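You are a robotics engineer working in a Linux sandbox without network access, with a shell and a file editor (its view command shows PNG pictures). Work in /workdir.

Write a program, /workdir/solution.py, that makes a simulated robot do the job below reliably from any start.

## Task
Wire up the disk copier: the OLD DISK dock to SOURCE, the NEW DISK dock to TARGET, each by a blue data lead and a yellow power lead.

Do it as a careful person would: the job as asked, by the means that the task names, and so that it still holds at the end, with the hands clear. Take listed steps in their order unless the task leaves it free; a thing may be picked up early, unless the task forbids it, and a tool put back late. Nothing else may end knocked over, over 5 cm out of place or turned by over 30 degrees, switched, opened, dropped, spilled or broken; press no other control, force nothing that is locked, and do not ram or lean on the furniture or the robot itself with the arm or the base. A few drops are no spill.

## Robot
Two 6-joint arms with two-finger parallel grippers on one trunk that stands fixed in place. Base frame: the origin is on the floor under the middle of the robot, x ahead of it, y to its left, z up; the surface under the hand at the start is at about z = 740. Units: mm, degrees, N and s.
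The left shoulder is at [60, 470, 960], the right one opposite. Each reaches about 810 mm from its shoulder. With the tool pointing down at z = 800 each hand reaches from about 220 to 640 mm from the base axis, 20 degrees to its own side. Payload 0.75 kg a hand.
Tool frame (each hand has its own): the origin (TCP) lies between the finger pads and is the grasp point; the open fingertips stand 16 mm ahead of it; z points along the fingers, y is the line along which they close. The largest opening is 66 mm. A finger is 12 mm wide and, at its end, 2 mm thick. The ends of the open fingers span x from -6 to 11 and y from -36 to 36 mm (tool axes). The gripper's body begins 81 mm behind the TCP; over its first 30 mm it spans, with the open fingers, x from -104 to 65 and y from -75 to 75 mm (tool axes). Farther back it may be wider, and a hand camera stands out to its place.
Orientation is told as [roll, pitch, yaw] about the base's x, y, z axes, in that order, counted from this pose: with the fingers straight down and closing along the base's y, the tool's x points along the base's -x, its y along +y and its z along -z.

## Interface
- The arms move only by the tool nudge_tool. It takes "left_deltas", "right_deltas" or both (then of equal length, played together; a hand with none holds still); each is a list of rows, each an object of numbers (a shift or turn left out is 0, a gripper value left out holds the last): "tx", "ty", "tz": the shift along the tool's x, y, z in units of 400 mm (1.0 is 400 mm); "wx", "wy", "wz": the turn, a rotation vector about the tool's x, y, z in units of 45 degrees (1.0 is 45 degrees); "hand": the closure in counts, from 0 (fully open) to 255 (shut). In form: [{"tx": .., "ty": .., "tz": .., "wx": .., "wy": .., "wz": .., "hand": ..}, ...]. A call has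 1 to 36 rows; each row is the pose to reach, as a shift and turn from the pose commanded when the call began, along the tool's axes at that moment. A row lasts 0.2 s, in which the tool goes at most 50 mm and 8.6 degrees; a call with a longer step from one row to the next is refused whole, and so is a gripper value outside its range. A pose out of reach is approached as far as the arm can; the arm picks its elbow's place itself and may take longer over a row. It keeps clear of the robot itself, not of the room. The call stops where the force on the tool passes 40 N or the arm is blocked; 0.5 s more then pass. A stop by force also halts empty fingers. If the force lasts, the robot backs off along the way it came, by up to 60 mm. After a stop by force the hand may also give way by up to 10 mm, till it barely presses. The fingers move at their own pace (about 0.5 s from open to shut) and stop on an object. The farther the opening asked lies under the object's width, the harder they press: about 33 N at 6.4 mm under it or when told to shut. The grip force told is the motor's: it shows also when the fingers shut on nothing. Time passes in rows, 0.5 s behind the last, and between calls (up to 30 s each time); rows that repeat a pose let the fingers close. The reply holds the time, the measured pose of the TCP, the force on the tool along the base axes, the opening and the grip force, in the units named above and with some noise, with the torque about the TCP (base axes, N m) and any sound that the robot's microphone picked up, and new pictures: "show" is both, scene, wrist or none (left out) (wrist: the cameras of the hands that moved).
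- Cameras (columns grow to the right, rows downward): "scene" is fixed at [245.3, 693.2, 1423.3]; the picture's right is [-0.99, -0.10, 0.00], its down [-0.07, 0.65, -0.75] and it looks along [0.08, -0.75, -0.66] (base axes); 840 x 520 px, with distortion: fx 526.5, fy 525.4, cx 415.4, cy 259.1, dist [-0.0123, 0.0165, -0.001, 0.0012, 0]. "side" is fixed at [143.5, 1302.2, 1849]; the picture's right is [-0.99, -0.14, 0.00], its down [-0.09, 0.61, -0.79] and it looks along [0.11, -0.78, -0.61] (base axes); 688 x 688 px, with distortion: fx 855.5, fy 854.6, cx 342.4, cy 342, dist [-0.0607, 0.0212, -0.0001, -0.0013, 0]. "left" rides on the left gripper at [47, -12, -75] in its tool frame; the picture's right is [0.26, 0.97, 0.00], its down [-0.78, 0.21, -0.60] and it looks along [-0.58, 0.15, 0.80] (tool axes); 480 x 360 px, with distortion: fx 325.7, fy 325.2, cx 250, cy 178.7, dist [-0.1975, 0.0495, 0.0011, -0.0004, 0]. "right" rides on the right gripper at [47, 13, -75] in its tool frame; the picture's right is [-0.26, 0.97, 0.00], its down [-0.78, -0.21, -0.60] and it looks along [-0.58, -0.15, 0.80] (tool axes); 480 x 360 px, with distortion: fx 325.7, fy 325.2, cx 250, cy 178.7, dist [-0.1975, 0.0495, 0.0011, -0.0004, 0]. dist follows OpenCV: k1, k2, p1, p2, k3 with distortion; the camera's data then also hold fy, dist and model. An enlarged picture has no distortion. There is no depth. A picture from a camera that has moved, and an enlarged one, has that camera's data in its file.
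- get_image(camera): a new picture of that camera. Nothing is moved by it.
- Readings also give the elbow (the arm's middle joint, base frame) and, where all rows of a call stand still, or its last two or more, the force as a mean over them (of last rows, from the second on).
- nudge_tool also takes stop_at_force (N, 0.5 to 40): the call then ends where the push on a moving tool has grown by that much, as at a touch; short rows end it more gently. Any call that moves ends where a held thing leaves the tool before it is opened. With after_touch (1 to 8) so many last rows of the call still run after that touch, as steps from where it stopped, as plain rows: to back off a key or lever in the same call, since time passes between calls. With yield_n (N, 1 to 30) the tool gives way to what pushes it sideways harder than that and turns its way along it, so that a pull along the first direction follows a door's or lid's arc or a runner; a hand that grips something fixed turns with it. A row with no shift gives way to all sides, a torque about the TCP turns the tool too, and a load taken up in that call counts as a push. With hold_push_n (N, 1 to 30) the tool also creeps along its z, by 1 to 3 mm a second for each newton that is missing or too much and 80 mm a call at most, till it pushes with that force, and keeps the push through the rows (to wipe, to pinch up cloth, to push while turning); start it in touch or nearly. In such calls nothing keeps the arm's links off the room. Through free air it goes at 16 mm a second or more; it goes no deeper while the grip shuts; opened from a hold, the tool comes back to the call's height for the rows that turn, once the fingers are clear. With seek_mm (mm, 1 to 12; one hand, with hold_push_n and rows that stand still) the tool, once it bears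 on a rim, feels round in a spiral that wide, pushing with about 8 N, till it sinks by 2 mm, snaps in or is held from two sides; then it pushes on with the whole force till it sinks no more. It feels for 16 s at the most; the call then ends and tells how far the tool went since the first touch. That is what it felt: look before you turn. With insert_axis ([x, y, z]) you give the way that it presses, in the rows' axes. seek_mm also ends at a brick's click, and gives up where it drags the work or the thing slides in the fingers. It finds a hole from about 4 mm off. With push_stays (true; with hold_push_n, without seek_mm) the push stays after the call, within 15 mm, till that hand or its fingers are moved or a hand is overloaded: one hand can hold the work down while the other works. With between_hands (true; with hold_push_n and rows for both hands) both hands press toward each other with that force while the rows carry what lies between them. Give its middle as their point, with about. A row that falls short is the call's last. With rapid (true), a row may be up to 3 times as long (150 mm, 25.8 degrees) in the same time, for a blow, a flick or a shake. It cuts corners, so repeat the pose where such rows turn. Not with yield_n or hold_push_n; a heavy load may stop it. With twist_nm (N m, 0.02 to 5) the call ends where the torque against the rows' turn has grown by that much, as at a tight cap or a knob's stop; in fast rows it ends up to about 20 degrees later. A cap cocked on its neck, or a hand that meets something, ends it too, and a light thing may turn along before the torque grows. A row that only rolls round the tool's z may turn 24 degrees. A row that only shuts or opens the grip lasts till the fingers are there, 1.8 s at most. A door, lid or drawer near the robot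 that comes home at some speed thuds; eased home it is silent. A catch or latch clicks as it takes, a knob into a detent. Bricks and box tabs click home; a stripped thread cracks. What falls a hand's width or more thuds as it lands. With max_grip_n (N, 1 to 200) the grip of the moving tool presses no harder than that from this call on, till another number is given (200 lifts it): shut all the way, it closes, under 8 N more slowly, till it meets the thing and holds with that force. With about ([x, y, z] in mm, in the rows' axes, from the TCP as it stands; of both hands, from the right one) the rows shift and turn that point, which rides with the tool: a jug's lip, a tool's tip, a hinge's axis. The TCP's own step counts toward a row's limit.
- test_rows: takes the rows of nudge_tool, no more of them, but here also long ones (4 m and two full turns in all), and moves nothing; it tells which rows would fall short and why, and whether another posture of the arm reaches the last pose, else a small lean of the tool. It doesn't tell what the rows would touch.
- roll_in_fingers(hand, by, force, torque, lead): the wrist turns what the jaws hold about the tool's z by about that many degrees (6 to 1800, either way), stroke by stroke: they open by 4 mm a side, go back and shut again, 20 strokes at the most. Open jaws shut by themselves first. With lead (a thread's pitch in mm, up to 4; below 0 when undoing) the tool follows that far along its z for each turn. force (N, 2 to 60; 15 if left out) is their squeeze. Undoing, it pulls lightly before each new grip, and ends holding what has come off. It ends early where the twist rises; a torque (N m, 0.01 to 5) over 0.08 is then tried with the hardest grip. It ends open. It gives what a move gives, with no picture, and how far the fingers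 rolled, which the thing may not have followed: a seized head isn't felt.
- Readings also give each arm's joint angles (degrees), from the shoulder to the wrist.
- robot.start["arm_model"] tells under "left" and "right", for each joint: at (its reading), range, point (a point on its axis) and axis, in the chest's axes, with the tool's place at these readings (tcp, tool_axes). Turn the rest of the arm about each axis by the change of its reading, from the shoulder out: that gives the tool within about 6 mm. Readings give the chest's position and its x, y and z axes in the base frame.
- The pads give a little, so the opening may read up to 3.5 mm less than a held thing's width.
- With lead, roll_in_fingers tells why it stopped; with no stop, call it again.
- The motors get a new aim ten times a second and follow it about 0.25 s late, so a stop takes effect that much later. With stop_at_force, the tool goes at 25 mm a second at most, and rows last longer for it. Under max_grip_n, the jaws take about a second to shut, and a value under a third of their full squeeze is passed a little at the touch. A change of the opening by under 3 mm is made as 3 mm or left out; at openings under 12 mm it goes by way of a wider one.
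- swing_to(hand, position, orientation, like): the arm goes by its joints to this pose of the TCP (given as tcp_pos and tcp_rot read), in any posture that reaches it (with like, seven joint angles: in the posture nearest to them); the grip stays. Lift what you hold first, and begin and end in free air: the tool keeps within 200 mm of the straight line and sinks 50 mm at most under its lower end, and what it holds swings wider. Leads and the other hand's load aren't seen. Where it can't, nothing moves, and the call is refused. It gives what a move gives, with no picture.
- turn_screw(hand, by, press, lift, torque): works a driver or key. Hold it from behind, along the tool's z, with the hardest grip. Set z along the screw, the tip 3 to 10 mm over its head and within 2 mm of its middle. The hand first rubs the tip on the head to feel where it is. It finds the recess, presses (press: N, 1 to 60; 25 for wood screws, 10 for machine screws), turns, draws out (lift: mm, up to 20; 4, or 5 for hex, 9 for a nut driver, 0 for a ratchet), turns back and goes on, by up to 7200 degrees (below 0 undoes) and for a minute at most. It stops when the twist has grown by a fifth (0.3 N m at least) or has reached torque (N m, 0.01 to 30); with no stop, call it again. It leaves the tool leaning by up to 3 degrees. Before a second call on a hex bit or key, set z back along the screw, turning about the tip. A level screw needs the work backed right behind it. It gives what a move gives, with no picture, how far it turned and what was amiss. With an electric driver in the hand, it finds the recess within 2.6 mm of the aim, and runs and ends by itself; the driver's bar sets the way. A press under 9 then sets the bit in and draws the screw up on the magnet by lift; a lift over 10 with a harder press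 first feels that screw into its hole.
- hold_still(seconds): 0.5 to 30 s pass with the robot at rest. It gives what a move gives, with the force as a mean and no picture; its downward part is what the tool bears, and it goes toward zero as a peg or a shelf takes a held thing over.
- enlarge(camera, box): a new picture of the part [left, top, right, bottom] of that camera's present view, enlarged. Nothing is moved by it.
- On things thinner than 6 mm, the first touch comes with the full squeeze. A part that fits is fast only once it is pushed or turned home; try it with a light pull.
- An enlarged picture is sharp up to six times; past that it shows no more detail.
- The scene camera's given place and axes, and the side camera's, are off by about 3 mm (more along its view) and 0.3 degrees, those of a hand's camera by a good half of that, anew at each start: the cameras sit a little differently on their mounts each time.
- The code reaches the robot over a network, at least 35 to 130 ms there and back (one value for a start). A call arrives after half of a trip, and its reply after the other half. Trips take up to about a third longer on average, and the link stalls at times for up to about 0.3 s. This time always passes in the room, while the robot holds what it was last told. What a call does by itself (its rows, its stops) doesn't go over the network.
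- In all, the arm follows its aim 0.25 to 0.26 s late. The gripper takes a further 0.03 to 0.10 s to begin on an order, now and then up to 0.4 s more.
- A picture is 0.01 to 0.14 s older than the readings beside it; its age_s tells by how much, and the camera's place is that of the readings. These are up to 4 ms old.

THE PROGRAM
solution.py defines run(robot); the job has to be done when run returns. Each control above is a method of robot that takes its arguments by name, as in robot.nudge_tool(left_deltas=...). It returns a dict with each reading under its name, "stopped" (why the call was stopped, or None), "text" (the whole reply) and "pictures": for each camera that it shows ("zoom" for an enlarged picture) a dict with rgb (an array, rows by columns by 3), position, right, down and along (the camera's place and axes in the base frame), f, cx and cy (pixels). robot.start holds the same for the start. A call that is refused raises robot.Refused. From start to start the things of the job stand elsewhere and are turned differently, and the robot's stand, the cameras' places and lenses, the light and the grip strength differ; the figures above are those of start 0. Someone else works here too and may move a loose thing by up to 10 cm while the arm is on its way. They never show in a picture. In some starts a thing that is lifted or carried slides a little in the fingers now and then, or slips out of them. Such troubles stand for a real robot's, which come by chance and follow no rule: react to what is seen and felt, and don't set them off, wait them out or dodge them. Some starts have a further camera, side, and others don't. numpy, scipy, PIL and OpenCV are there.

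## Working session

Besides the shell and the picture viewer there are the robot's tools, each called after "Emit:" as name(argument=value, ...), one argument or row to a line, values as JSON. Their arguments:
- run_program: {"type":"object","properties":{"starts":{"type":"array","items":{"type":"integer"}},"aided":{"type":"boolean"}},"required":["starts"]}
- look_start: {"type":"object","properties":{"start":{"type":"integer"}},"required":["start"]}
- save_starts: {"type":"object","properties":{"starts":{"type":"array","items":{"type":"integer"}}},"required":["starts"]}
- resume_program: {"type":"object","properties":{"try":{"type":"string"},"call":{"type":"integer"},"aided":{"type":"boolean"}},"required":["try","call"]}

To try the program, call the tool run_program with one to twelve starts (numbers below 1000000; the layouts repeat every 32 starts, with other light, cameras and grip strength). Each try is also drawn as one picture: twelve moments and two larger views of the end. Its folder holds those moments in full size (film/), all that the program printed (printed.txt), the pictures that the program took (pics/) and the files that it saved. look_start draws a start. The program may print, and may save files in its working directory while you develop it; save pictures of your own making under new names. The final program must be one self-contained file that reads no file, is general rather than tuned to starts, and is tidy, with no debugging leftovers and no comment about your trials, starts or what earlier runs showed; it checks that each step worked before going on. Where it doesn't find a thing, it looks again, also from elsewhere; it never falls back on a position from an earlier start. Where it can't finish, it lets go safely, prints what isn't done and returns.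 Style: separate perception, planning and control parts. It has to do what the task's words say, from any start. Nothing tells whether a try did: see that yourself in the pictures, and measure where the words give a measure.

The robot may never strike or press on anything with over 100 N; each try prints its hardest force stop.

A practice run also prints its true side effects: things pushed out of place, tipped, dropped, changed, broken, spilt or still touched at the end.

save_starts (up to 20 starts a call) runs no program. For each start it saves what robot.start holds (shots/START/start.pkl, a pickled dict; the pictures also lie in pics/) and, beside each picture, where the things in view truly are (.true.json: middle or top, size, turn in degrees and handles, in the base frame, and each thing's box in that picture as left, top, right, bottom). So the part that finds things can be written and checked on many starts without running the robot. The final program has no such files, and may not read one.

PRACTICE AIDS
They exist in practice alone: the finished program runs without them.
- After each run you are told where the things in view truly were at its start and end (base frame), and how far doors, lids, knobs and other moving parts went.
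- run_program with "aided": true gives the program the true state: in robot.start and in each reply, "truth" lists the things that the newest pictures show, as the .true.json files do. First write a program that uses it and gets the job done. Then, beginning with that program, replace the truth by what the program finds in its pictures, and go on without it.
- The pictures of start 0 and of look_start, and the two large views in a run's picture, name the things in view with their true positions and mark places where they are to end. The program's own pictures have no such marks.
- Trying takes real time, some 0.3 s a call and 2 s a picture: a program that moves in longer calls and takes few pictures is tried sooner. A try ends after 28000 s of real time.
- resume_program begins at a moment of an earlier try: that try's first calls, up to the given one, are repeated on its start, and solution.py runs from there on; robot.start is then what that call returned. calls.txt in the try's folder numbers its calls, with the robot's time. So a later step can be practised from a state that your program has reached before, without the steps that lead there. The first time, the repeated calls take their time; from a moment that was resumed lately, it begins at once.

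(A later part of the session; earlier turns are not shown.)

```bash
cd /workdir && cat src/a_geometry.py src/b_models.py
```

```text
"""Wires up the disk copier: OLD DISK to SOURCE and NEW DISK to TARGET, by data and power leads.

Parts: geometry, models of the things, perception, planning, control, and the job itself.
Units are mm, N and radians unless a name or a call says degrees.
"""
import copy
import itertools
from collections import Counter
from contextlib import suppress
from dataclasses import dataclass, replace

import cv2
import numpy as np
from scipy import ndimage
from scipy.spatial.transform import Rotation

# ======================================================================================
# Geometry
# ======================================================================================

DEG = np.pi / 180
EX, EY, EZ = np.eye(3)
TOOL_DOWN = np.diag([-1.0, 1.0, -1.0])


def turn(vector):
    """The rotation matrix of a rotation vector."""
    return cv2.Rodrigues(np.asarray(vector, float))[0]


def turn_vector(matrix):
    return Rotation.from_matrix(matrix).as_rotvec()


def squared_up(matrix):
    """The rotation nearest to a matrix of rounded axes."""
    u, _, v = np.linalg.svd(np.asarray(matrix, float))
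    return u @ v


def cross_matrix(v):
    return np.array([[0, -v[2], v[1]], [v[2], 0, -v[0]], [-v[1], v[0], 0]])


def unit(v):
    return v / max(np.linalg.norm(v), 1e-9)


def wrapped(angle):
    return (angle + np.pi) % (2 * np.pi) - np.pi


class Pose:
    """A rigid frame: axes R (as columns) and origin p."""

    def __init__(self, R=None, p=(0.0, 0.0, 0.0)):
        self.R = np.eye(3) if R is None else R
        self.p = np.array(p, float)

    @staticmethod
    def from_reading(position, degrees):
        return Pose(Rotation.from_euler("xyz", degrees, degrees=True).as_matrix() @ TOOL_DOWN, position)

    def reading(self):
        return self.p.tolist(), Rotation.from_matrix(self.R @ TOOL_DOWN).as_euler("xyz", degrees=True).tolist()

    def __matmul__(self, other):
        return Pose(self.R @ other.R, self.R @ other.p + self.p)

    def __call__(self, points):
        return np.asarray(points, float) @ self.R.T + self.p

    def inverse(self):
        return Pose(self.R.T, -self.R.T @ self.p)

    def moved(self, twist):
        """Shifted by twist[:3] and turned by twist[3:] about its own origin, along the outer axes."""
        return Pose(turn(twist[3:]) @ self.R, self.p + twist[:3])

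    def shifted(self, shift):
        return Pose(self.R, self.p + shift)

    def twist_to(self, other):
        return np.r_[other.p - self.p, turn_vector(other.R @ self.R.T)]


def tool_pose(position, lean=0.0, yaw=0.0):
    """A tool whose fingers lean forward from straight down, heading along yaw."""
    return Pose(turn(EZ * yaw) @ turn(-EY * lean) @ TOOL_DOWN, position)


def carried_twist(origin, point):
    """Maps a twist about origin to the same motion told as a twist about point."""
    matrix = np.eye(6)
    matrix[:3, 3:] = -cross_matrix(point - origin)
    return matrix


class Kinematics:
    """One arm's chain of six joints, in the base frame."""

    def __init__(self, start, side):
        model = start["arm_model"][side]
        chest = Pose(squared_up(np.transpose(start["chest axes"])), start["chest position"])
        self.used = [i for i, axis in enumerate(model["axis"]) if np.linalg.norm(axis) > 0.5]
        self.zero = np.radians(model["at"])[self.used]
        self.limits = np.radians(model["range"])[self.used]
        self.points = chest(model["point"])[self.used]
        self.axes = np.array([unit(chest.R @ model["axis"][i]) for i in self.used])
        self.tool = chest @ Pose(squared_up(np.transpose(model["tool_axes"])), model["tcp"])

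    def forward(self, joints):
        """The tool's pose and the Jacobian."""
        frame, points, axes = Pose(), [], []
        for point, axis, angle in zip(self.points, self.axes, joints - self.zero):
            points.append(frame(point))
            axes.append(frame.R @ axis)
            R = turn(axis * angle)
            frame = frame @ Pose(R, point - R @ point)
        tool = frame @ self.tool
        return tool, np.r_[np.cross(axes, tool.p - points).T, np.transpose(axes)]

    def within_range(self, joints, margin):
        return np.clip(joints, self.limits[:, 0] + margin, self.limits[:, 1] - margin)

    def inverse(self, pose, joints):
        """The joint angles for a pose, in the posture of the given ones."""
        weights = np.array([1, 1, 1, 200, 200, 200])
        for _ in range(40):
            tool, jacobian = self.forward(joints)
            A = jacobian * weights[:, None]
            step = np.linalg.solve(A.T @ A + np.eye(6), A.T @ (tool.twist_to(pose) * weights))
            joints = joints + step * min(1.0, 0.3 / (np.abs(step).max() + 1e-12))
            if np.abs(step).max() < 1e-6:
                break
        return joints

    def fit(self, pose, degrees):
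        """The joint angles that best agree with both the rounded pose and the rounded angles."""
        joints = np.radians(degrees)[self.used]
        tool, jacobian = self.forward(joints)
        weights = np.array([1, 1, 1, 1 / DEG, 1 / DEG, 1 / DEG])
        A = jacobian * weights[:, None]
        return joints + np.linalg.solve(A.T @ A + np.eye(6) / DEG ** 2, A.T @ (tool.twist_to(pose) * weights))


# ======================================================================================
# Models of the things
# ======================================================================================

TABLE_Z = 740.0
SOCKET_HEIGHT = 52.7


def arc(x, y, rx, ry, first, last, count=14):
    t = np.radians(np.linspace(first, last, count))
    c, s = (np.sign(v) * np.abs(v) ** 0.9 for v in (np.cos(t), np.sin(t)))
    return list(zip(x + rx * c, y + ry * s))


# The strokes of each capital letter in a unit square.
GLYPHS = {
    "A": [[(0, -.05), (.5, 1.03), (1, -.05)], [(.17, .3), (.83, .3)]],
    "C": [arc(.52, .5, .52, .51, 32, 328, 24)],
    "D": [[(0, 0), (0, 1)] + arc(.4, .5, .6, .5, 90, -90) + [(0, 0)]],
    "E": [[(1, 0), (0, 0), (0, 1), (.97, 1)], [(0, .52), (.9, .52)]],
    "G": [arc(.52, .5, .52, .51, 34, 315, 24) + [(1, .16), (1, .44), (.6, .44)]],
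    "I": [[(.5, 0), (.5, 1)]],
    "K": [[(0, 0), (0, 1)], [(0, .35), (.9, 1)], [(.3, .56), (1, 0)]],
    "L": [[(0, 1), (0, 0), (1, 0)]],
    "N": [[(0, 0), (0, 1), (1, 0), (1, 1)]],
    "O": [arc(.5, .5, .5, .51, 0, 360, 30)],
    "P": [[(0, 0), (0, 1)] + arc(.55, .71, .45, .29, 90, -90) + [(0, .42)]],
    "R": [[(0, 0), (0, 1)] + arc(.55, .72, .4, .28, 90, -90) + [(0, .44)], [(.52, .44), (1, -.03)]],
    "S": [arc(.5, .76, .46, .25, 20, 255) + arc(.5, .25, .5, .26, 75, -165)],
    "T": [[(0, 1), (1, 1)], [(.5, 1), (.5, 0)]],
    "U": [[(0, 1)] + arc(.5, .35, .5, .36, 180, 360) + [(1, 1)]],
    "W": [[(0, 1.03), (.25, 0), (.5, 1), (.75, 0), (1, 1.03)]],
}

# Each printed word: its foot and head over the table, its stroke, and each letter's left and right.
WORDS = {
    "DATA": (29.1, 37.7, 1.4, [-16.2, -9.1, -7.1, 1.0, 1.6, 8.1, 8.9, 17.0]),
    "POWER": (30.2, 36.4, 1.1, [-17.6, -13.3, -11.4, -5.6, -4.2, 4.2, 5.9, 9.9, 12.4, 17.3]),
    "SOURCE": (76.1, 85.1, 1.8, [-85.5, -78.4, -75.1, -66.5, -62.8, -55.7, -51.4, -43.9, -40.7, -32.5, -29.2, -22.6]),
    "TARGET": (75.8, 85.3, 1.9, [21.5, 29.2, 30.6, 39.7, 43.4, 51.4, 54.8, 64.0, 68.1, 75.1, 78.1, 85.6]),
    "OLD DISK": (69.2, 80.6, 2.7,
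                 [-46.0, -34.8, -29.8, -22.2, -17.5, -8.0, 2.5, 12.0, 16.6, 17.3, 21.9, 31.2, 36.0, 45.6]),
    "NEW DISK": (69.4, 80.4, 2.5,
                 [-46.0, -37.2, -31.9, -23.8, -20.5, -4.6, 4.7, 13.8, 18.4, 19.0, 23.5, 32.4, 36.9, 46.2]),
}


class Face:
    """The printed front of a box, drawn in grey: u runs to the right from its middle, v up from the table."""

    SCALE = 8
    TOP, BOTTOM = 95, 15
    # A socket's mouth stands a little proud of the print, so from above it looks lower than it is.
    HOLE_V = SOCKET_HEIGHT - 0.2

    def __init__(self, half_width, light, words, sockets):
        self.half_width = half_width
        self.sockets = sockets
        ground, self.ink = (200, 40) if light else (40, 200)
        self.canvas = np.full(((self.TOP - self.BOTTOM) * self.SCALE, 2 * half_width * self.SCALE), ground, np.uint8)
        for word in words:
            self._word(word, 0)
        for (_, kind), u in sockets.items():
            self._word(kind.upper(), u)
            if not light:
                self._plate(u, SOCKET_HEIGHT, 12.05, 8.55, 170)
            if kind == "data":
                self._plate(u, self.HOLE_V, 6.7, 2.9, 30)
            else:
                angles = np.linspace(0, 2 * np.pi, 24, endpoint=False)
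                self._fill(np.c_[u + 3.27 * np.cos(angles), self.HOLE_V + 3.27 * np.sin(angles)], 30)
        if light:
            frame = np.array([(4.5, 23.0), (103.3, 23.0), (105.3, 25.0), (105.3, 87.5), (103.3, 89.5),
                              (4.5, 89.5), (2.5, 87.5), (2.5, 25.0), (4.5, 23.0)])
            self._stroke(frame, 0.7)
            self._stroke(frame * [-1, 1], 0.7)
        self.picture = self.canvas.astype(np.float32)

    def _fill(self, corners, shade):
        points = (np.array(corners) * [1, -1] + [self.half_width, self.TOP]) * self.SCALE * 16 - 8
        cv2.fillConvexPoly(self.canvas, np.round(points).astype(np.int32), shade, cv2.LINE_AA, 4)

    def _plate(self, u, v, half_u, half_v, shade):
        half = np.array([half_u, half_v]) - 0.5 / self.SCALE
        self._fill([u, v] + half * [(-1, -1), (1, -1), (1, 1), (-1, 1)], shade)

    def _stroke(self, points, width):
        half = width / 2 - 0.5 / self.SCALE
            if np.hypot(*(b - a)) > 1e-6:
                way = unit(b - a)
                side = np.array([-way[1], way[0]]) * half
                end = way * half * (1 if np.abs(way).max() > 0.999 else 0.3)
                self._fill([a - end + side, b + end + side, b + end - side, a - end - side], self.ink)

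    def _word(self, word, u):
        foot, head, width, edges = WORDS[word]
        for letter, left, right in zip(word.replace(" ", ""), edges[::2], edges[1::2]):
            for line in GLYPHS[letter]:
                self._stroke(np.array(line) * [right - left, head - foot] + [left + u, foot], width)


FACES = {
    "copier": Face(110, True, ["SOURCE", "TARGET"], {("SOURCE", "power"): -80, ("SOURCE", "data"): -28,
                                                     ("TARGET", "data"): 28, ("TARGET", "power"): 80}),
    "old dock": Face(60, False, ["OLD DISK"], {("OLD DISK", "data"): -25, ("OLD DISK", "power"): 25}),
    "new dock": Face(60, False, ["NEW DISK"], {("NEW DISK", "power"): -25, ("NEW DISK", "data"): 25}),
}
# Each box as blocks: how far behind its face they begin and end, their half width and their height.
DOCK_BLOCKS = [(0, 85, 63, 89), (42, 70, 52, 187)]
BLOCKS = {"copier": [(0, 125, 111, 113)], "old dock": DOCK_BLOCKS, "new dock": DOCK_BLOCKS}
# The axes u, v and outward of a face that looks at the robot.
FACE_AXES = np.array([[0.0, 0, -1], [-1, 0, 0], [0, 1, 0]])


def face_with(label):
    """The name of the face on which the sockets with this label are."""
    return next(name for name, face in FACES.items() if (label, "data") in face.sockets)


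@dataclass
class PlugShape:
    """A plug about its body's middle: x points to the metal nose, and z is up as it lies flat."""
    length: float
    width: float
    height: float
    rounding: float
    boot_length: float
    boot_radii: tuple
    nose_length: float
    cord_radius: float

    @property
    def tip(self):
        return EX * (self.length / 2 + self.nose_length)

    @property
    def tail(self):
        return -EX * (self.length / 2 + self.boot_length)

    @property
    def seat(self):
        """Its pose, pushed home, in the axes of a socket's mouth."""
        return Pose(p=-EX * (self.length / 2 - 0.3))

    def body(self):
        a, b = np.meshgrid(np.linspace(0, np.pi / 2, 4), np.linspace(0, np.pi / 2, 4))
        corner = np.c_[(np.cos(a) * np.cos(b)).ravel(), (np.sin(a) * np.cos(b)).ravel(), np.sin(b).ravel()]
        corner = (corner - 1) * self.rounding + np.array([self.length, self.width, self.height]) / 2
        return np.vstack([corner * signs for signs in itertools.product((-1, 1), repeat=3)])

    def boot(self):
        return np.vstack([ring(-self.length / 2, self.boot_radii[0]), ring(self.tail[0], self.boot_radii[1])])

    def cord_stub(self):
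        return np.vstack([ring(self.tail[0], self.cord_radius), ring(self.tail[0] - 40, self.cord_radius + 3)])


def ring(x, radius):
    angles = np.linspace(0, 2 * np.pi, 20, endpoint=False)
    return np.c_[np.full(20, x), radius * np.cos(angles), radius * np.sin(angles)]


PLUGS = {
    "data": PlugShape(30.0, 16.0, 10.0, 2.0, 10.0, (4.0, 2.85), 9.0, 2.2),
    "power": PlugShape(30.0, 11.0, 11.0, 2.0, 10.0, (4.2, 2.6), 10.0, 2.0),
}

CORD_LENGTH = 355.0
# The sockets to be joined, left to right; each pair takes one lead of each kind.
LINKS = (("OLD DISK", "SOURCE"), ("TARGET", "NEW DISK"))
SOCKETS = [(label, kind) for link in LINKS for label in link for kind in PLUGS]

FULL_OPENING = 66.0
# A finger's cross-sections from its tip back: z, the x of its two edges, and its two faces' distance from the pad.
FINGER_SECTIONS = [(16, -6, 8, 0, 2), (-40, -23, 21, 4, 28), (-57, -29, 29, 6, 29)]

# The edges that outline the open fingertips for the left hand's camera, each with its finger on the same side.
FINGER_EDGES = [((-12.4, -36.1, -15.1), (-3.7, -33.9, 16.0)), ((-4.0, -33.1, 16.0), (8.0, -32.9, 16.0)),
                ((8.7, -35.1, 16.3), (13.2, -44.8, -6.2)), ((13.2, 44.9, -6.2), (8.5, 35.0, 16.2)),
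                ((8.0, 32.8, 16.1), (-4.0, 33.2, 15.9)), ((-3.2, 34.3, 15.8), (-11.9, 35.7, -15.3))]


def finger_corners(opening, sign):
    """The corners of one finger, in the tool's axes."""
    return np.array([(x, sign * (opening / 2 + y), z) for z, *edges in FINGER_SECTIONS
                     for x in edges[:2] for y in edges[2:]], float)


def hand_points(opening):
    """Points all over the fingers, their rail and the housings over them, in the tool's axes."""
    parts = [finger_corners(opening, -1), finger_corners(opening, 1)]
    for spans in (((-22, 22), (-77, 77), (-72, -100)), ((-102, -60), (-22, 22), (-91, -130)),
                  ((38, 64), (-25, 25), (-68, -92))):
        parts.append(np.array(list(itertools.product(*spans)), float))
    return np.vstack([np.linspace(a, b, 7) for part in parts for a, b in itertools.combinations(part, 2)])
```

```bash
cd /workdir && cat src/c_vision.py src/d_world.py
```

```text
# ======================================================================================
# Perception: pictures and the printed faces
# ======================================================================================

class View:
    """One picture of a hand's camera, with its lens and the arm's readings at that moment."""

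    _rays = {}

    def __init__(self, picture, side, joints, read_tool, mount):
        self.rgb = picture["rgb"]
        self.grey = self.rgb.astype(np.float32).mean(axis=2)
        self.height, self.width = self.grey.shape
        self.K = np.array([[picture["f"], 0, picture["cx"]], [0, picture.get("fy", picture["f"]), picture["cy"]],
                           [0, 0, 1.0]])
        self.dist = np.array(picture.get("dist", np.zeros(5)), float)
        self.side, self.joints, self.read_tool, self.mount = side, joints, read_tool, mount

    def pixels(self, points):
        """The pixels of points given in the camera's axes."""
        k1, k2, p1, p2, _ = self.dist
        depth = np.maximum(points[..., 2], 1e-3)
        x, y = points[..., 0] / depth, points[..., 1] / depth
        r = np.minimum(x * x + y * y, 2.0)
        gain = 1 + k1 * r + k2 * r * r
        u = x * gain + 2 * p1 * x * y + p2 * (r + 2 * x * x)
        v = y * gain + p1 * (r + 2 * y * y) + 2 * p2 * x * y
        return np.stack([self.K[0, 0] * u + self.K[0, 2], self.K[1, 1] * v + self.K[1, 2]], axis=-1)

    def rays(self):
        """Each pixel's line of sight in the camera's axes, at depth 1."""
        key = (self.K.tobytes(), self.dist.tobytes(), self.grey.shape)
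        if key not in View._rays:
            if len(View._rays) > 8:
                View._rays.clear()
            grid = np.stack(np.meshgrid(np.arange(self.width), np.arange(self.height)), -1).astype(np.float32)
            flat = cv2.undistortPointsIter(grid.reshape(-1, 1, 2), self.K, self.dist, None, None, (1, 12, 0))
            View._rays[key] = np.dstack([flat.reshape(grid.shape), np.ones(self.grey.shape, np.float32)])
        return View._rays[key]

    def sample(self, image, pixels, outside=np.nan):
        pixels = np.clip(pixels, -50, 5000).astype(np.float32)
        return cv2.remap(image, pixels[..., 0], pixels[..., 1], cv2.INTER_LINEAR, borderValue=(outside,) * 4)


def band_passed(image, fine, coarse):
    """The image's detail between two scales, with its contrast evened out."""
    known = np.isfinite(image)
    image = np.where(known, image, image[known].mean() if known.any() else 0).astype(np.float32)
    band = cv2.GaussianBlur(image, (0, 0), fine) - cv2.GaussianBlur(image, (0, 0), coarse)
    return band / np.sqrt(cv2.GaussianBlur(band * band, (0, 0), 6) + 25)


def search_face(view, camera, face):
    """Likely poses of an upright face in the camera's axes, best first, with no foreknowledge of its place."""
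    small = cv2.resize(face.picture, None, fx=1 / face.SCALE, fy=1 / face.SCALE, interpolation=cv2.INTER_AREA)
    template = band_passed(small, 1.2, 4)
    left, top = -330, 140
    u, v = np.meshgrid(np.arange(left, -left) + 0.5, np.arange(top, -40, -1) - 0.5)
    grid = np.dstack([u, v, np.zeros_like(u)])
    found = []
    for ahead, roll in itertools.product(np.arange(400, 640, 12), (-5, 0, 5)):
        plane = camera.inverse() @ Pose(FACE_AXES @ turn(EZ * roll * DEG), [ahead, camera.p[1], TABLE_Z])
        flat = band_passed(view.sample(view.grey, view.pixels(plane(grid))), 1, 4)
        _, score, _, (i, j) = cv2.minMaxLoc(cv2.matchTemplate(flat, template, cv2.TM_CCORR))
        found.append((score, Pose(plane.R, plane([left + i + face.half_width, top - j - face.TOP, 0]))))
    return [pose for _, pose in sorted(found, key=lambda item: -item[0])[:3]]


def drawn_face(view, face, pose):
    """The face as this camera would see it (NaN elsewhere), each pixel's u and v, and the pixels per mm."""
    plane = view.rays() @ np.linalg.inv(np.c_[pose.R[:, :2], pose.p]).T.astype(np.float32)
    uv = plane[..., :2] / np.maximum(plane[..., 2:], 1e-7)
    seen = (np.abs(uv[..., 0]) < face.half_width) & (uv[..., 1] > face.BOTTOM) & (uv[..., 1] < face.TOP)
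    if seen.sum() < 400:
        return None
    middle = pose([*uv[seen].mean(axis=0), 0])
    scale = view.K[0, 0] / np.linalg.norm(middle)
    slant = np.sqrt(max(0.05, 1 - (pose.R[:, 1] @ unit(middle)) ** 2))
    blur = 0.75 * face.SCALE / scale
    soft = cv2.GaussianBlur(face.picture, (0, 0), blur, sigmaY=blur / slant)
    image = view.sample(soft, (uv * [1, -1] + [face.half_width, face.TOP]) * face.SCALE - 0.5)
    image[~seen] = np.nan
    return image, uv, scale


def match_tile(grey, tile, slopes, x, y, reach):
    """The shift of a drawn tile in the picture, and the square root of its weight; None if it isn't there."""
    half = len(tile) // 2
    x0, y0 = max(0, x - half - reach), max(0, y - half - reach)
    scores = cv2.matchTemplate(grey[y0:y + half + reach, x0:x + half + reach], tile, cv2.TM_CCOEFF_NORMED)
    dy, dx = np.indices(scores.shape) + np.array([y0 - y + half, x0 - x + half])[:, None, None]
    best = np.argmax(scores - 0.02 * np.hypot(dx, dy) / reach)
    if scores.flat[best] < 0.6:
        return None
    shift = np.array([dx.flat[best], dy.flat[best]], float)
    A = np.c_[slopes.reshape(-1, 2), tile.ravel(), np.ones(tile.size)].astype(float)
    normal = A.T @ A
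    solver = np.linalg.inv(normal + np.diag([1, 1, 0, 0]) * 0.01 * (normal[0, 0] + normal[1, 1])) @ A.T
    for _ in range(3):
        patch = cv2.getRectSubPix(grey, tile.shape, (x - 0.5 + shift[0], y - 0.5 + shift[1])).ravel()
        fit = solver @ patch
        if fit[2] < 0.04:
            return None
        shift -= np.clip(fit[:2] / fit[2], -1, 1)
    likeness = np.corrcoef(patch, tile.ravel())[0, 1]
    if not likeness > 0.75:
        return None
    strengths, ways = np.linalg.eigh(normal[:2, :2])
    strengths = strengths / strengths[1]
    strengths[strengths < 0.08] = 0
    return shift, (ways * np.sqrt(strengths)).T * min(1.0, np.sqrt(0.05 / (1.001 - likeness ** 2)))


@dataclass
class FaceMatches:
    """Points of a face, the pixels where they are seen, and the square roots of their weights."""
    points: np.ndarray
    pixels: np.ndarray
    weights: np.ndarray
    scale: float

    def errors(self, view, pose):
        return np.einsum("nij,nj->ni", self.weights, view.pixels(pose(self.points)) - self.pixels)


def match_face(view, face, pose, reach):
    """Finds small tiles of the face's print within reach pixels of where the pose puts them."""
    drawn = drawn_face(view, face, pose)
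    if drawn is None:
        return None
    image, uv, scale = drawn
    half = int(np.clip(5 * scale, 7, 30))
    slopes = np.dstack(np.gradient(image)[::-1])
    rows, columns = np.nonzero(np.isfinite(image))
    found = []
    for y in range(max(half, rows.min()), min(view.height - half, rows.max()), half):
        for x in range(max(half, columns.min()), min(view.width - half, columns.max()), half):
            box = np.s_[y - half:y + half, x - half:x + half]
            if not np.isfinite(slopes[box]).all() or image[box].std() < 10:
                continue
            match = match_tile(view.grey, image[box], slopes[box], x, y, reach)
            if match is not None:
                row, column = ndimage.center_of_mass((slopes[box] ** 2).sum(axis=2))
                row, column = round(row) + y - half, round(column) + x - half
                found.append(([*uv[row, column], 0], match[0] + [column, row], match[1]))
    return FaceMatches(*map(np.array, zip(*found)), scale) if len(found) >= 6 else None


def robust_step(errors, pose, tolerance):
    """The normal equations for a twist of the pose, with far-off rows of errors(pose) weighted down."""
    error = errors(pose)
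    steps = np.array([1e-2] * 3 + [1e-4] * 3)
    slope = np.stack([(errors(pose.moved(twist)) - error) / step for twist, step in zip(np.diag(steps), steps)], -1)
    weight = 1 / (1 + (error ** 2).sum(axis=1) / tolerance ** 2) ** 2
    weighted = (slope * weight[:, None, None]).reshape(-1, 6)
    return weighted.T @ slope.reshape(-1, 6), -weighted.T @ error.ravel()


def fit_pose(errors, pose, prior, prior_information, noise, tolerances):
    """The pose that makes errors(pose) small and stays near a prior pose, and what the errors alone say of it."""
    for tolerance in tolerances:
        information, pull = robust_step(errors, pose, tolerance)
        information, pull = information / noise ** 2, pull / noise ** 2
        step = np.linalg.solve(information + prior_information, pull + prior_information @ pose.twist_to(prior))
        pose, pull = pose.moved(step), pull - information @ step
    return pose, information, pull


@dataclass
class FaceFix:
    """A face's measured pose in the camera's axes, as normal equations about that pose."""
    pose: Pose
    information: np.ndarray
    pull: np.ndarray
    tiles: int


def track_face(view, face, prior, covariance, reaches):
    """Fits the face's print to the picture, beginning at a prior pose; None if too little of it is found."""
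    pose, prior_information = prior, np.linalg.inv(covariance)
    for reach in reaches:
        matches = match_face(view, face, pose, reach)
        if matches is None:
            return None
        tolerance = max(0.8, 0.35 * matches.scale)
        pose, information, pull = fit_pose(lambda p: matches.errors(view, p), pose, prior, prior_information,
                                           0.6 * tolerance, np.geomspace(max(reach, tolerance), tolerance, 6))
    good = np.linalg.norm(matches.errors(view, pose), axis=1) < 0.7 * tolerance
    if good.sum() < 10 or good.mean() < 0.6:
        return None
    return FaceFix(pose, information, pull, int(good.sum()))


# ======================================================================================
# Perception: where the hands and the boxes truly are
# ======================================================================================

class World:
    """A Kalman filter over the errors of both arms' readings and the boxes' places, fed by the printed faces.

    An arm's error is the sum of fixed offsets (of its joints, its tool and its stand) and of a local
    part that is forgotten as the arm moves on.
    """

    ARM_SPREAD = np.r_[[1.5 * DEG] * 6, [2.5] * 3, [1.0 * DEG] * 3, 1, 1, 2, [0.2 * DEG] * 3,
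                       [0.3] * 3, [0.12 * DEG] * 3]
    BOX_SPREAD = np.array([80, 80, 3 * DEG])
    LOCAL_RANGE = 0.6
    MIDDLE = np.array([450.0, 0.0, 790.0])

    def __init__(self, kinematics):
        self.kinematics = kinematics
        size = len(self.ARM_SPREAD)
        self.part = {side: np.arange(size) + i * size for i, side in enumerate(kinematics)}
        self.part.update({name: np.arange(3) + 2 * size + 3 * i for i, name in enumerate(FACES)})
        self.state = np.zeros(2 * size + 3 * len(FACES))
        self.covariance = np.diag(np.r_[self.ARM_SPREAD, self.ARM_SPREAD, np.tile(self.BOX_SPREAD, len(FACES))] ** 2)
        self.last_joints = {side: model.zero for side, model in kinematics.items()}
        self.found, self.doubted = set(), set(FACES)

    def _kept(self, side, joints):
        """How much of the local error found at the last picture still holds at these joint angles."""
        change = (joints - self.last_joints[side]) * [1.5, 1.5, 1.5, 0.4, 1, 0.4]
        return np.exp(-0.5 * np.sum(change ** 2) / self.LOCAL_RANGE ** 2)

    def _basis(self, side, joints):
        tool, jacobian = self.kinematics[side].forward(joints)
        return np.hstack([jacobian, np.kron(np.eye(2), tool.R), carried_twist(self.MIDDLE, tool.p),
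                          np.eye(6) * self._kept(side, joints)])

    def error(self, side, joints):
        """The twist from the tool's read pose to its true one."""
        return self._basis(side, joints) @ self.state[self.part[side]]

    def tool(self, view):
        return view.read_tool.moved(self.error(view.side, view.joints))

    def camera(self, view):
        return self.tool(view) @ view.mount

    def shot(self, view):
        return view, self.camera(view)

    def face(self, name):
        x, y, yaw = self.state[self.part[name]]
        return Pose(turn(EZ * yaw) @ FACE_AXES, [x, y, TABLE_Z])

    @property
    def front(self):
        """How far ahead the nearest face stands."""
        return min(self.face(name).p[0] for name in self.found)

    def socket(self, label, kind):
        """The mouth of a socket, with x pointing into it and z up."""
        name = face_with(label)
        return self.face(name) @ Pose(FACE_AXES.T, [FACES[name].sockets[label, kind], SOCKET_HEIGHT, 0])

    def seat(self, label, kind):
        """The pose of a plug that is home in a socket."""
        return self.socket(label, kind) @ PLUGS[kind].seat

    def forget_doubted(self):
        """Drops what is known of the boxes that weren't seen where they should be, so that they are sought anew."""
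        for name in self.doubted:
            part = self.part[name]
            self.covariance[part, :] = self.covariance[:, part] = 0
            self.covariance[part, part] = self.BOX_SPREAD ** 2
            self.found.discard(name)

    def _advance(self, view):
        kept, local = self._kept(view.side, view.joints), self.part[view.side][-6:]
        self.state[local] *= kept
        self.covariance[local, :] *= kept
        self.covariance[:, local] *= kept
        self.covariance[local, local] += (1.01 - kept ** 2) * self.ARM_SPREAD[-6:] ** 2
        self.last_joints[view.side] = view.joints

    def _predict(self, view, name):
        """A face's pose in the camera's axes, and how a change of the state would twist it."""
        camera, face = self.camera(view), self.face(name)
        slope = np.zeros((6, len(self.state)))
        slope[:, self.part[view.side]] = -carried_twist(self.tool(view).p, face.p) @ self._basis(view.side, view.joints)
        slope[[0, 1, 5], self.part[name]] = 1
        return camera.inverse() @ face, np.kron(np.eye(2), camera.R.T) @ slope

    def _absorb(self, view, name, fix):
        prior = self.state.copy()
        for _ in range(3):
            pose, slope = self._predict(view, name)
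            across = self.covariance @ slope.T
            gain = across @ np.linalg.inv(fix.information @ slope @ across + np.eye(6))
            miss = pose.twist_to(fix.pose) + slope @ (self.state - prior)
            self.state = prior + gain @ (fix.information @ miss + fix.pull)
        covariance = self.covariance - gain @ fix.information @ across.T
        self.covariance = (covariance + covariance.T) / 2

    def _search(self, view, name):
        loose = np.diag(np.r_[[30.0] * 3, [6 * DEG] * 3] ** 2)
        fixes = [track_face(view, FACES[name], guess, loose, (7, 4, 2))
                 for guess in search_face(view, self.camera(view), FACES[name])]
        return max(filter(None, fixes), key=lambda fix: fix.tiles, default=None)

    def discover(self, view, names):
        """Looks for the best matching of these faces (the two docks differ by their labels); returns its name."""
        self._advance(view)
        fixes = [(name, self._search(view, name)) for name in names]
        fixes = [(name, fix) for name, fix in fixes if fix is not None and fix.tiles >= 30]
        if not fixes:
            return None
        name, fix = max(fixes, key=lambda item: item[1].tiles)
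        face = self.camera(view) @ fix.pose
        if abs(face.p[2] - TABLE_Z) > 45 or face.R[2, 1] < np.cos(14 * DEG):
            return None
        if name not in self.found:
            self.state[self.part[name][:2]] = face.p[:2]
            self.found.add(name)
            self.doubted.discard(name)
        self._absorb(view, name, fix)
        return name

    def observe(self, view):
        """Corrects the estimate by every known face in the picture; returns the tiles found on each."""
        self._advance(view)
        tiles = {}
        for name in sorted(self.found, key=lambda name: np.linalg.norm(self.face(name).p - self.tool(view).p)):
            pose, slope = self._predict(view, name)
            covariance = 2 * slope @ self.covariance @ slope.T + np.diag([1e-2] * 3 + [1e-7] * 3)
            if pose.p @ pose.R[:, 2] > -0.3 * np.linalg.norm(pose.p):
                continue
            spread = np.sqrt(np.trace(covariance[:3, :3])) * view.K[0, 0] / np.linalg.norm(pose.p)
            reach = int(np.clip(1.5 * spread + 2, 3, 14))
            fix = track_face(view, FACES[name], pose, covariance, (reach, 3, 2) if reach > 5 else (reach, 2))
            if fix is not None:
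                self._absorb(view, name, fix)
                tiles[name] = fix.tiles
        return tiles
```

```bash
cd /workdir && cat src/e_plugs.py src/h_control.py
```

```text
# ======================================================================================
# Perception: plugs and fingertips
# ======================================================================================

LEAST_TINT = 0.2
GOOD_SHARE = 0.82


def tint(rgb, kind):
    """How strongly pixels have the colour of this kind of lead: about 0 on the table, and 0.5 on the lead."""
    r, g, b = np.moveaxis(rgb.astype(np.float32), -1, 0)
    if kind == "data":
        return (b - r) / (b + r + 20)
    return (np.minimum(r, g) - b) / np.minimum(np.minimum(r, g) + b + 25, 285) - 0.1


def other_kind(kind):
    return next(other for other in PLUGS if other != kind)


def plug_outline(view, shape, pose, spacing):
    """Rows of a point on the plug's silhouette, its pixel and its outward normal."""
    parts = [shape.body(), shape.boot(), shape.cord_stub()]
    pixels = [view.pixels(pose(part)) for part in parts]
    hulls = [cv2.convexHull(p.astype(np.float32), returnPoints=False).ravel() for p in pixels]
    found = []
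    for k in (0, 1):
        others = [pixels[i][hulls[i]].astype(np.float32) for i in range(3) if i != k]
        corners, solid = pixels[k][hulls[k]], parts[k][hulls[k]]
        sides = np.roll(corners, -1, axis=0) - corners
        lengths = np.linalg.norm(sides, axis=1)
        ends = np.cumsum(lengths)
        for distance in np.arange(0, ends[-1], spacing):
            i = np.searchsorted(ends, distance, side="right")
            point = solid[i] + (solid[(i + 1) % len(solid)] - solid[i]) * (1 - (ends[i] - distance) / lengths[i])
            pixel = view.pixels(pose(point))
            if all(cv2.pointPolygonTest(other, tuple(pixel), True) < -spacing / 3 for other in others):
                normal = np.array([sides[i, 1], -sides[i, 0]]) / lengths[i]
                found.append([*point, *pixel, *normal * np.sign(normal @ (pixel - corners.mean(axis=0)))])
    return np.reshape(found, (-1, 7))


@dataclass
class EdgeMatches:
    """Silhouette points of a thing, the pixels of the edges found for them, and the edges' normals per mm."""
    points: np.ndarray
    pixels: np.ndarray
    normals: np.ndarray
    sought: int

    def errors(self, view, pose):
        return ((view.pixels(pose(self.points)) - self.pixels) * self.normals).sum(axis=1, keepdims=True)


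def match_edges(view, kind, shape, pose, reach, hidden=None):
    """Finds where the plug's colour ends, within reach mm of the silhouette that the pose gives."""
    scale = view.K[0, 0] / np.linalg.norm(pose.p)
    points, pixels, normals = np.hsplit(plug_outline(view, shape, pose, 0.8 * scale), [3, 5])
    if len(points) < 12:
        return None
    usable = (pixels > 5).all(axis=1) & (pixels < [view.width - 6, view.height - 6]).all(axis=1)
    if hidden is not None:
        usable &= ~hidden(pose(points))
    beside = view.sample(view.rgb, pixels[:, None] + np.array([[-0.7], [0], [0.7]]) * scale * normals[:, None], 0)
    usable &= tint(beside, other_kind(kind)).max(axis=1) < 1.5 * LEAST_TINT
    if usable.sum() < 12:
        return None
    points, pixels, normals = points[usable], pixels[usable], normals[usable]
    blur = int(np.clip(0.8 * scale, 4, 7))
    steps = np.arange(-int(2 * reach * scale) - blur - 2, int(2 * reach * scale) + blur + 3) / 2
    colours = view.sample(view.rgb.astype(np.float32), pixels[:, None] + steps[None, :, None] * normals[:, None], 0.0)
    inside = tint(colours, kind) > LEAST_TINT
    found = []
    for i in range(len(points)):
        edges = [k for k in np.nonzero(inside[i, :-1] & ~inside[i, 1:])[0]
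                 if blur <= k < len(steps) - blur - 1 and inside[i, k - 2:k].all() and not inside[i, k + 1:k + 4].any()]
        if edges:
            k = min(edges, key=lambda k: abs(steps[k]))
            profile = colours[i, k - blur:k + blur + 2]
            profile = profile - profile.mean(axis=1, keepdims=True)
            contrast = profile[0] - profile[-1]
            share = np.clip((profile - profile[-1]) @ contrast / (contrast @ contrast + 1e-6), 0, 1)
            edge = pixels[i] + normals[i] * (steps[k - blur] + share.sum() / 2 - 0.25)
            found.append((points[i], edge, normals[i] / scale))
    return EdgeMatches(*map(np.array, zip(*found)), len(points)) if len(found) >= 12 else None


def track_plug(shots, kind, prior, covariance, reaches, hidden=None):
    """Fits a plug's silhouette in shots (views with their cameras' poses); also tells the share of it that fits."""
    pose, prior_information, tolerance = prior, np.linalg.inv(covariance), 0.1 + 0.15 * len(shots)
    shots = [(view, camera.inverse()) for view, camera in shots]

    def errors(trial):
        return np.vstack([match.errors(view, to_camera @ trial) for match, (view, to_camera) in zip(matches, shots)])

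    for reach in reaches:
        matches = [match_edges(view, kind, PLUGS[kind], to_camera @ pose, reach, hidden) for view, to_camera in shots]
        if None in matches:
            return prior, 0.0
        pose, _, _ = fit_pose(errors, pose, prior, prior_information, 1.5 * tolerance,
                              np.geomspace(max(reach, tolerance), max(reach / 4, tolerance), 4))
    return pose, (np.abs(errors(pose)) < 1.5 * tolerance).sum() / sum(match.sought for match in matches)


def spread(frame, shifts, degrees):
    """The covariance of a twist that has these spreads along and about the axes of a frame."""
    axes = np.kron(np.eye(2), frame.R)
    return axes @ np.diag(np.r_[shifts, np.radians(degrees)] ** 2) @ axes.T


def best_fit(shots, kind, guesses, shifts, degrees, reaches, hidden=None, enough=GOOD_SHARE):
    """Tries guesses of a plug's pose until one fits well; gives the best fit and its share."""
    best = None, -1.0
    for guess in guesses:
        pose, share = track_plug(shots, kind, guess, spread(guess, shifts, degrees), reaches, hidden)
        if share > best[1] + 0.02:
            best = pose, share
        if share > enough:
            break
    return best


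def locate_loose_plug(shot, plug):
    """A loose plug's true pose from one near picture; None unless it lies about as expected."""
    pose, share = best_fit([shot], plug.kind, [plug.pose], [5, 5, 2], [2.5, 2.5, 8], (7, 4, 2, 1.2, 0.7))
    return pose if share > GOOD_SHARE and np.linalg.norm(turn_vector(plug.pose.R.T @ pose.R)[:2]) < 8 * DEG else None


def search_loose_plug(shots, plug, eye):
    """A loose plug's true pose from two near pictures, however it is rolled, tilted or hung up; None if it is gone."""
    sight = (eye - plug.pose.p) / (eye - plug.pose.p)[2]
    rolls = (0, 30, -30) if plug.kind == "power" else (0, 30, -30, 60, -60, 90)
    guesses = [plug.pose.shifted(sight * lift) @ Pose(turn(EY * pitch * DEG) @ turn(EX * roll * DEG))
               for lift, pitch in ((2, 0), (8, 20), (8, -15), (16, 0), (16, 40), (30, 15)) for roll in rolls]
    pose, share = best_fit(shots, plug.kind, guesses, [8, 8, 8], [10, 10, 10], (8, 6, 4, 2.5, 1.5, 1))
    return pose if share > 0.5 and pose.p[2] > TABLE_Z else None


def locate_held_plug(view, kind, hold):
    """A held plug's pose in the tool's axes; it may have slid or swivelled between the pads."""
    def behind_near_finger(points):
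        x, y, _ = (view.mount(points) - hold.p * EY).T
        return (y * np.sign(view.mount.p[1]) > PLUGS[kind].width / 2 - 2) & (x < 14)

    guesses = [hold @ Pose(turn(EY * pitch * DEG), EX * slide)
               for pitch in (0, 12, -12, 25, -25) for slide in (0, -6, 6)]
    pose, share = best_fit([(view, view.mount)], kind, guesses, [2, 0.5, 1.5], [0.8, 4, 0.6], (4, 2, 1, 0.6),
                           behind_near_finger, enough=0.72)
    return pose if share > 0.55 else None


def is_overlaid(view, kind, hold):
    """Whether a cord of the other colour lies on a held plug."""
    outline = cv2.convexHull(np.int32(view.pixels((view.mount.inverse() @ hold)(PLUGS[kind].body()))))
    inside = cv2.fillConvexPoly(np.zeros(view.grey.shape, np.uint8), outline, 1) > 0
    return (tint(view.rgb[inside], other_kind(kind)) > 1.5 * LEAST_TINT).mean() > 0.08


def gap_to_seat(shot, kind, seat):
    """How far a plug stands out from its seat in a socket; None if it isn't there."""
    guesses = [seat @ Pose(p=-EX * out) for out in (0, 4, 8)]
    pose, share = best_fit([shot], kind, guesses, [4, 0.7, 0.3], [3, 1.5, 3], (3, 1.5, 0.8))
    return -(seat.inverse() @ pose).p[0] if share > 0.45 else None


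def first_is_on_top(shot, kind, point, ways):
    """At a crossing of two cords of one colour: whether the shading runs on more evenly along the first."""
    view, to_camera = shot[0], shot[1].inverse()
    scale = view.K[0, 0] / np.linalg.norm(to_camera(point))
    cord = np.uint8(cv2.GaussianBlur(tint(view.rgb, kind), (0, 0), 0.3 * scale) > LEAST_TINT)
    inset = np.minimum(cv2.distanceTransform(cord, cv2.DIST_L2, 5) / scale, PLUGS[kind].cord_radius)
    grey = cv2.GaussianBlur(view.grey, (0, 0), 0.25 * scale)
    along = np.arange(-18, 18.1, 0.5)
    arcs = np.array([offset + slope * along + bend * along ** 2 for offset, slope, bend in
                     itertools.product(np.linspace(-4, 4, 17), np.linspace(-0.3, 0.3, 13), np.linspace(-0.02, 0.02, 9))])

    def pixels(way, across):
        return view.pixels(to_camera(point + along[:, None] * way + across[..., None] * np.cross(EZ, way)))

    roughness = []
    for way in ways:
        spine = arcs[np.argmax(view.sample(inset, pixels(way, arcs), 0.0).sum(axis=1))]
        strip = view.sample(grey, pixels(way, spine + np.array([[-0.8], [0], [0.8]])), 0.0)[:, np.abs(along) < 9]
        roughness.append(np.abs(np.diff(strip)).sum())
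    return roughness[0] < roughness[1]


def match_fingers(view, pose, reach):
    """Finds where the dark fingers end, within reach pixels of the outline that the tool's pose gives."""
    mirror, steps, found, sought = -np.sign(view.mount.p[1]), np.arange(-reach - 3, reach + 3.1, 0.5), [], 0
    grey = cv2.GaussianBlur(view.grey, (0, 0), 0.7)
    for first, last in np.multiply(FINGER_EDGES, [1, mirror, 1]):
        points = np.linspace(first, last, int(np.linalg.norm(last - first)))[1:-1]
        pixels = view.pixels(pose(points))
        normal = mirror * unit(np.diff(view.pixels(pose([first, last])), axis=0)[0])[::-1] * [-1, 1]
        for point, pixel, shades in zip(points, pixels, view.sample(grey, pixels[:, None] + steps[:, None] * normal)):
            sought += 1
            rises = np.where(shades[:-12] < 80, shades[12:] - shades[:-12], 0)
            k = np.argmax(np.log(shades[12:] + 20) - np.log(shades[:-12] + 20))
            if rises[k] > 35:
                share = np.clip((shades[k + 12] - shades[k:k + 13]) / rises[k], 0, 1)
                found.append((point, pixel + normal * (steps[k] + share.sum() / 2 - 0.25), normal))
    return EdgeMatches(*map(np.array, zip(*found)), sought) if len(found) >= 30 else None


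def locate_camera(view):
    """The camera's true pose in the tool's axes, from where the open fingertips show; None if they don't stand out."""
    pose = prior = view.mount.inverse()
    information = np.linalg.inv(spread(Pose(), [2, 2, 3], [0.05] * 3))
    for reach in (14, 8, 3):
        matches = match_fingers(view, pose, reach)
        if matches is None:
            return None
        pose, _, _ = fit_pose(lambda trial: matches.errors(view, trial), pose, prior, information, 1.5,
                              np.geomspace(reach, 1, 5))
    return pose.inverse() if (np.abs(matches.errors(view, pose)) < 1).sum() > 0.7 * matches.sought else None


# ======================================================================================
# Control: one arm
# ======================================================================================

class Setback(Exception):
    """A step that didn't work out; the robot lets go, looks again and plans anew."""


# A fit that breaks down on an odd picture is met like any other setback.
TROUBLES = (Setback, ValueError, cv2.error)


class Arm:
    """Moves one hand to true poses, allowing for the errors of its readings and the friction of its joints."""

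    # How far each joint trails its command when it turns, how far it sags, and its stiffness (N mm per radian).
    FRICTION = np.radians([0.28, 0.85, 0.65, 0.22, 0.35, 0.4])
    SAG = np.radians([0, -0.35, 0.15, 0, -0.1, 0])
    STIFFNESS = np.array([1250, 4600, 4000, 1100, 2200, 500]) / DEG
    # The first joint gives no more torque once it trails by about this much.
    MOST_LEAD = 6.8 * DEG

    def __init__(self, robot, world, side):
        self.robot, self.world, self.side = robot, world, side
        self.model = world.kinematics[side]
        self._read(robot.start)
        self.command, self.command_known, self.settled = self.read_tool, True, True
        picture = robot.start["pictures"][side]
        self.mount = self.given_mount = self.read_tool.inverse() @ self._camera_pose(picture)
        self.lens = self.view(picture)
        self.calibrate(self.lens)

    @staticmethod
    def _camera_pose(picture):
        return Pose(squared_up(np.transpose([picture[k] for k in ("right", "down", "along")])), picture["position"])

    def _read(self, reply):
        self.reply = reply
        self.read_tool = Pose.from_reading(reply[self.side + "_tcp_pos"], reply[self.side + "_tcp_rot"])
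        self.joints = self.model.fit(self.read_tool, reply[self.side + "_joint angles"])
        self.opening = reply[self.side + "_grip_width"]
        self.force = np.array(reply[self.side + "_ft_force"])

    @property
    def tool(self):
        """Where the tool truly is."""
        return self.read_tool.moved(self.world.error(self.side, self.joints))

    def view(self, picture):
        read_tool = self._camera_pose(picture) @ self.given_mount.inverse()
        return View(picture, self.side, self.joints, read_tool, self.mount)

    @property
    def calibrated(self):
        return self.mount is not self.given_mount

    def calibrate(self, view):
        """Finds where the camera truly sits on the hand, if the open fingertips stand out in this picture."""
        self.mount = self.lens.mount = locate_camera(view) or self.mount

    def settle(self):
        """Waits till the soft joints have stopped creeping, so that a picture agrees with the readings."""
        if not self.settled:
            self._read(self.robot.hold_still(seconds=0.7))
            self.settled = True

    def look(self):
        return self.view(self.robot.get_image(camera=self.side)["pictures"][self.side])

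    def zoom(self, point, radius):
        """An enlarged picture round a point given in the tool's axes."""
        seen = self.mount.inverse()(point)
        half = np.clip(radius * self.lens.K[0, 0] / np.linalg.norm(seen), 30, 170) * np.array([4 / 3, 1])
        middle = np.clip(self.lens.pixels(seen), half, [self.lens.width, self.lens.height] - half)
        box = [int(edge) for edge in (*(middle - half), *(middle + half))]
        return self.view(self.robot.enlarge(camera=self.side, box=box)["pictures"]["zoom"])

    def joints_for(self, pose):
        """The joint readings at which the tool truly has this pose."""
        joints = self.model.inverse(pose, self.joints)
        for _ in range(2):
            joints = self.model.inverse(pose.moved(-self.world.error(self.side, joints)), joints)
        return joints

    def _play(self, commands, pace, opening=None, **options):
        """Plays the commanded poses, cut into rows of at most pace mm; tells whether they ran to their end."""
        poses, last = [], self.command
        for command in commands:
            twist = last.twist_to(command)
            count = max(1, int(np.ceil(max(np.linalg.norm(twist[:3]) / pace, np.linalg.norm(twist[3:]) / (7 * DEG)))))
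            poses += [last.moved(twist * (i + 1) / count) for i in range(count)]
            last = command
        for first in range(0, len(poses), 36):
            rows = []
            for pose in poses[first:first + 36]:
                local = self.command.inverse() @ pose
                row = dict(zip(("tx", "ty", "tz", "wx", "wy", "wz"),
                               np.r_[local.p / 400, turn_vector(local.R) / (45 * DEG)].tolist()))
                if opening is not None:
                    row["hand"] = round(255 * (1 - opening / FULL_OPENING))
                rows.append(row)
            self._read(self.robot.nudge_tool(**{self.side + "_deltas": rows}, **options))
            self.command, self.settled = pose, False
            if self.reply["stopped"]:
                self.command, self.command_known = self.read_tool, "now the measured one" in self.reply["text"]
                return False
            if "out of reach" in self.reply["text"]:
                self.command_known = False
        return True

    def renew_command(self):
        """In free air: tells the arm its pose outright, if a row that ended early has left its command unknown."""
        if not self.command_known:
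            pose = self.read_tool
            position, orientation = pose.reading()
            self._read(self.robot.swing_to(hand=self.side, position=position, orientation=orientation,
                                           like=self.reply[self.side + "_joint angles"]))
            self.command, self.command_known = pose, True

    def _lead(self, joints, before):
        """By how much the command has to lead joints that come from the angles before."""
        return self.SAG + self.FRICTION * np.tanh((joints - before) / (0.1 * DEG))

    def _command(self, pose, before):
        """The command that brings the tool from the joint angles before to a true pose."""
        joints = self.joints_for(pose)
        return self.model.forward(self.model.within_range(joints + self._lead(joints, before), 1.5 * DEG))[0]

    def move(self, *poses, pace=40.0, opening=None, **options):
        """Goes through true poses along straight lines."""
        befores = [self.joints] + [self.joints_for(pose) for pose in poses]
        commands = [self._command(pose, before) for pose, before in zip(poses, befores)]
        if not self._play(commands, pace, opening, **options):
            raise Setback(self.reply["stopped"])

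    def travel(self, pose, pace=40.0, opening=None):
        """Goes along a straight line through free air, turning the hand the way round that its joints allow."""
        start, change = self.tool.p, self.model.inverse(pose, self.model.zero) - self.joints
        between = [Pose(self.model.forward(self.joints + change * share)[0].R, start + (pose.p - start) * share)
                   for share in (1 / 3, 2 / 3) if np.linalg.norm(self.tool.twist_to(pose)[3:]) > 60 * DEG
                   or np.abs(change).max() > np.pi]
        self.move(*between, pose, pace=pace, opening=opening)

    def approach(self, pose, run_up, opening=None):
        """Comes to a pose from run_up before it, always in the same way, so that it always errs alike."""
        start = pose.shifted(run_up)
        first, last = self._command(start, self.joints_for(pose)), self._command(pose, self.joints_for(start))
        steps = [first.moved(first.twist_to(last) * share) for share in (0.25, 0.5, 0.75, 1, 1)]
        self._play([first] * 3 + steps, 30.0, opening)

    def rehearse(self, pose, run_up, tolerance, tries, opening=None):
        """Repeats an approach until it ends near enough; returns the twist that makes up for its error."""
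        trim = np.zeros(6)
        for attempt in range(tries):
            self.approach(pose.moved(trim), run_up, opening)
            error = pose.twist_to(self.tool)
            if self.reply["stopped"] or np.linalg.norm(error[:3]) > 15:
                raise Setback("the hand is held back")
            trim -= error * (0.7 if attempt else 1.0)
            if np.linalg.norm(np.cross(error[:3], unit(run_up))) < tolerance:
                break
        return trim

    def push(self, pose, force, point):
        """Holds the tool at a pose and presses at a point of it, with as much sideways as the first joint needs."""
        joints = self.joints_for(pose)
        lead = self._lead(joints, self.joints_for(pose.shifted(-10 * unit(force))))
        jacobian = carried_twist(pose.p, pose(point))[:3] @ self.model.forward(joints)[1]
        give = jacobian.T / self.STIFFNESS[:, None]
        lead = lead + give @ force
        sideways = (np.clip(lead[0], -self.MOST_LEAD, self.MOST_LEAD) - lead[0]) / give[0, 1]
        self._play([self.model.forward(joints + lead + give[:, 1] * sideways)[0]] * 2, 15.0)

    def rest(self):
        """Stops pressing on anything."""
        self._play([self.model.forward(self.joints + self.SAG)[0]] * 2, 30.0)

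    def grip(self, opening, **options):
        self._play([self.command] * 2, 40.0, opening, **options)

    def heard(self, sound):
        return any(line.startswith("heard") and sound in line for line in self.reply["text"].splitlines())
```

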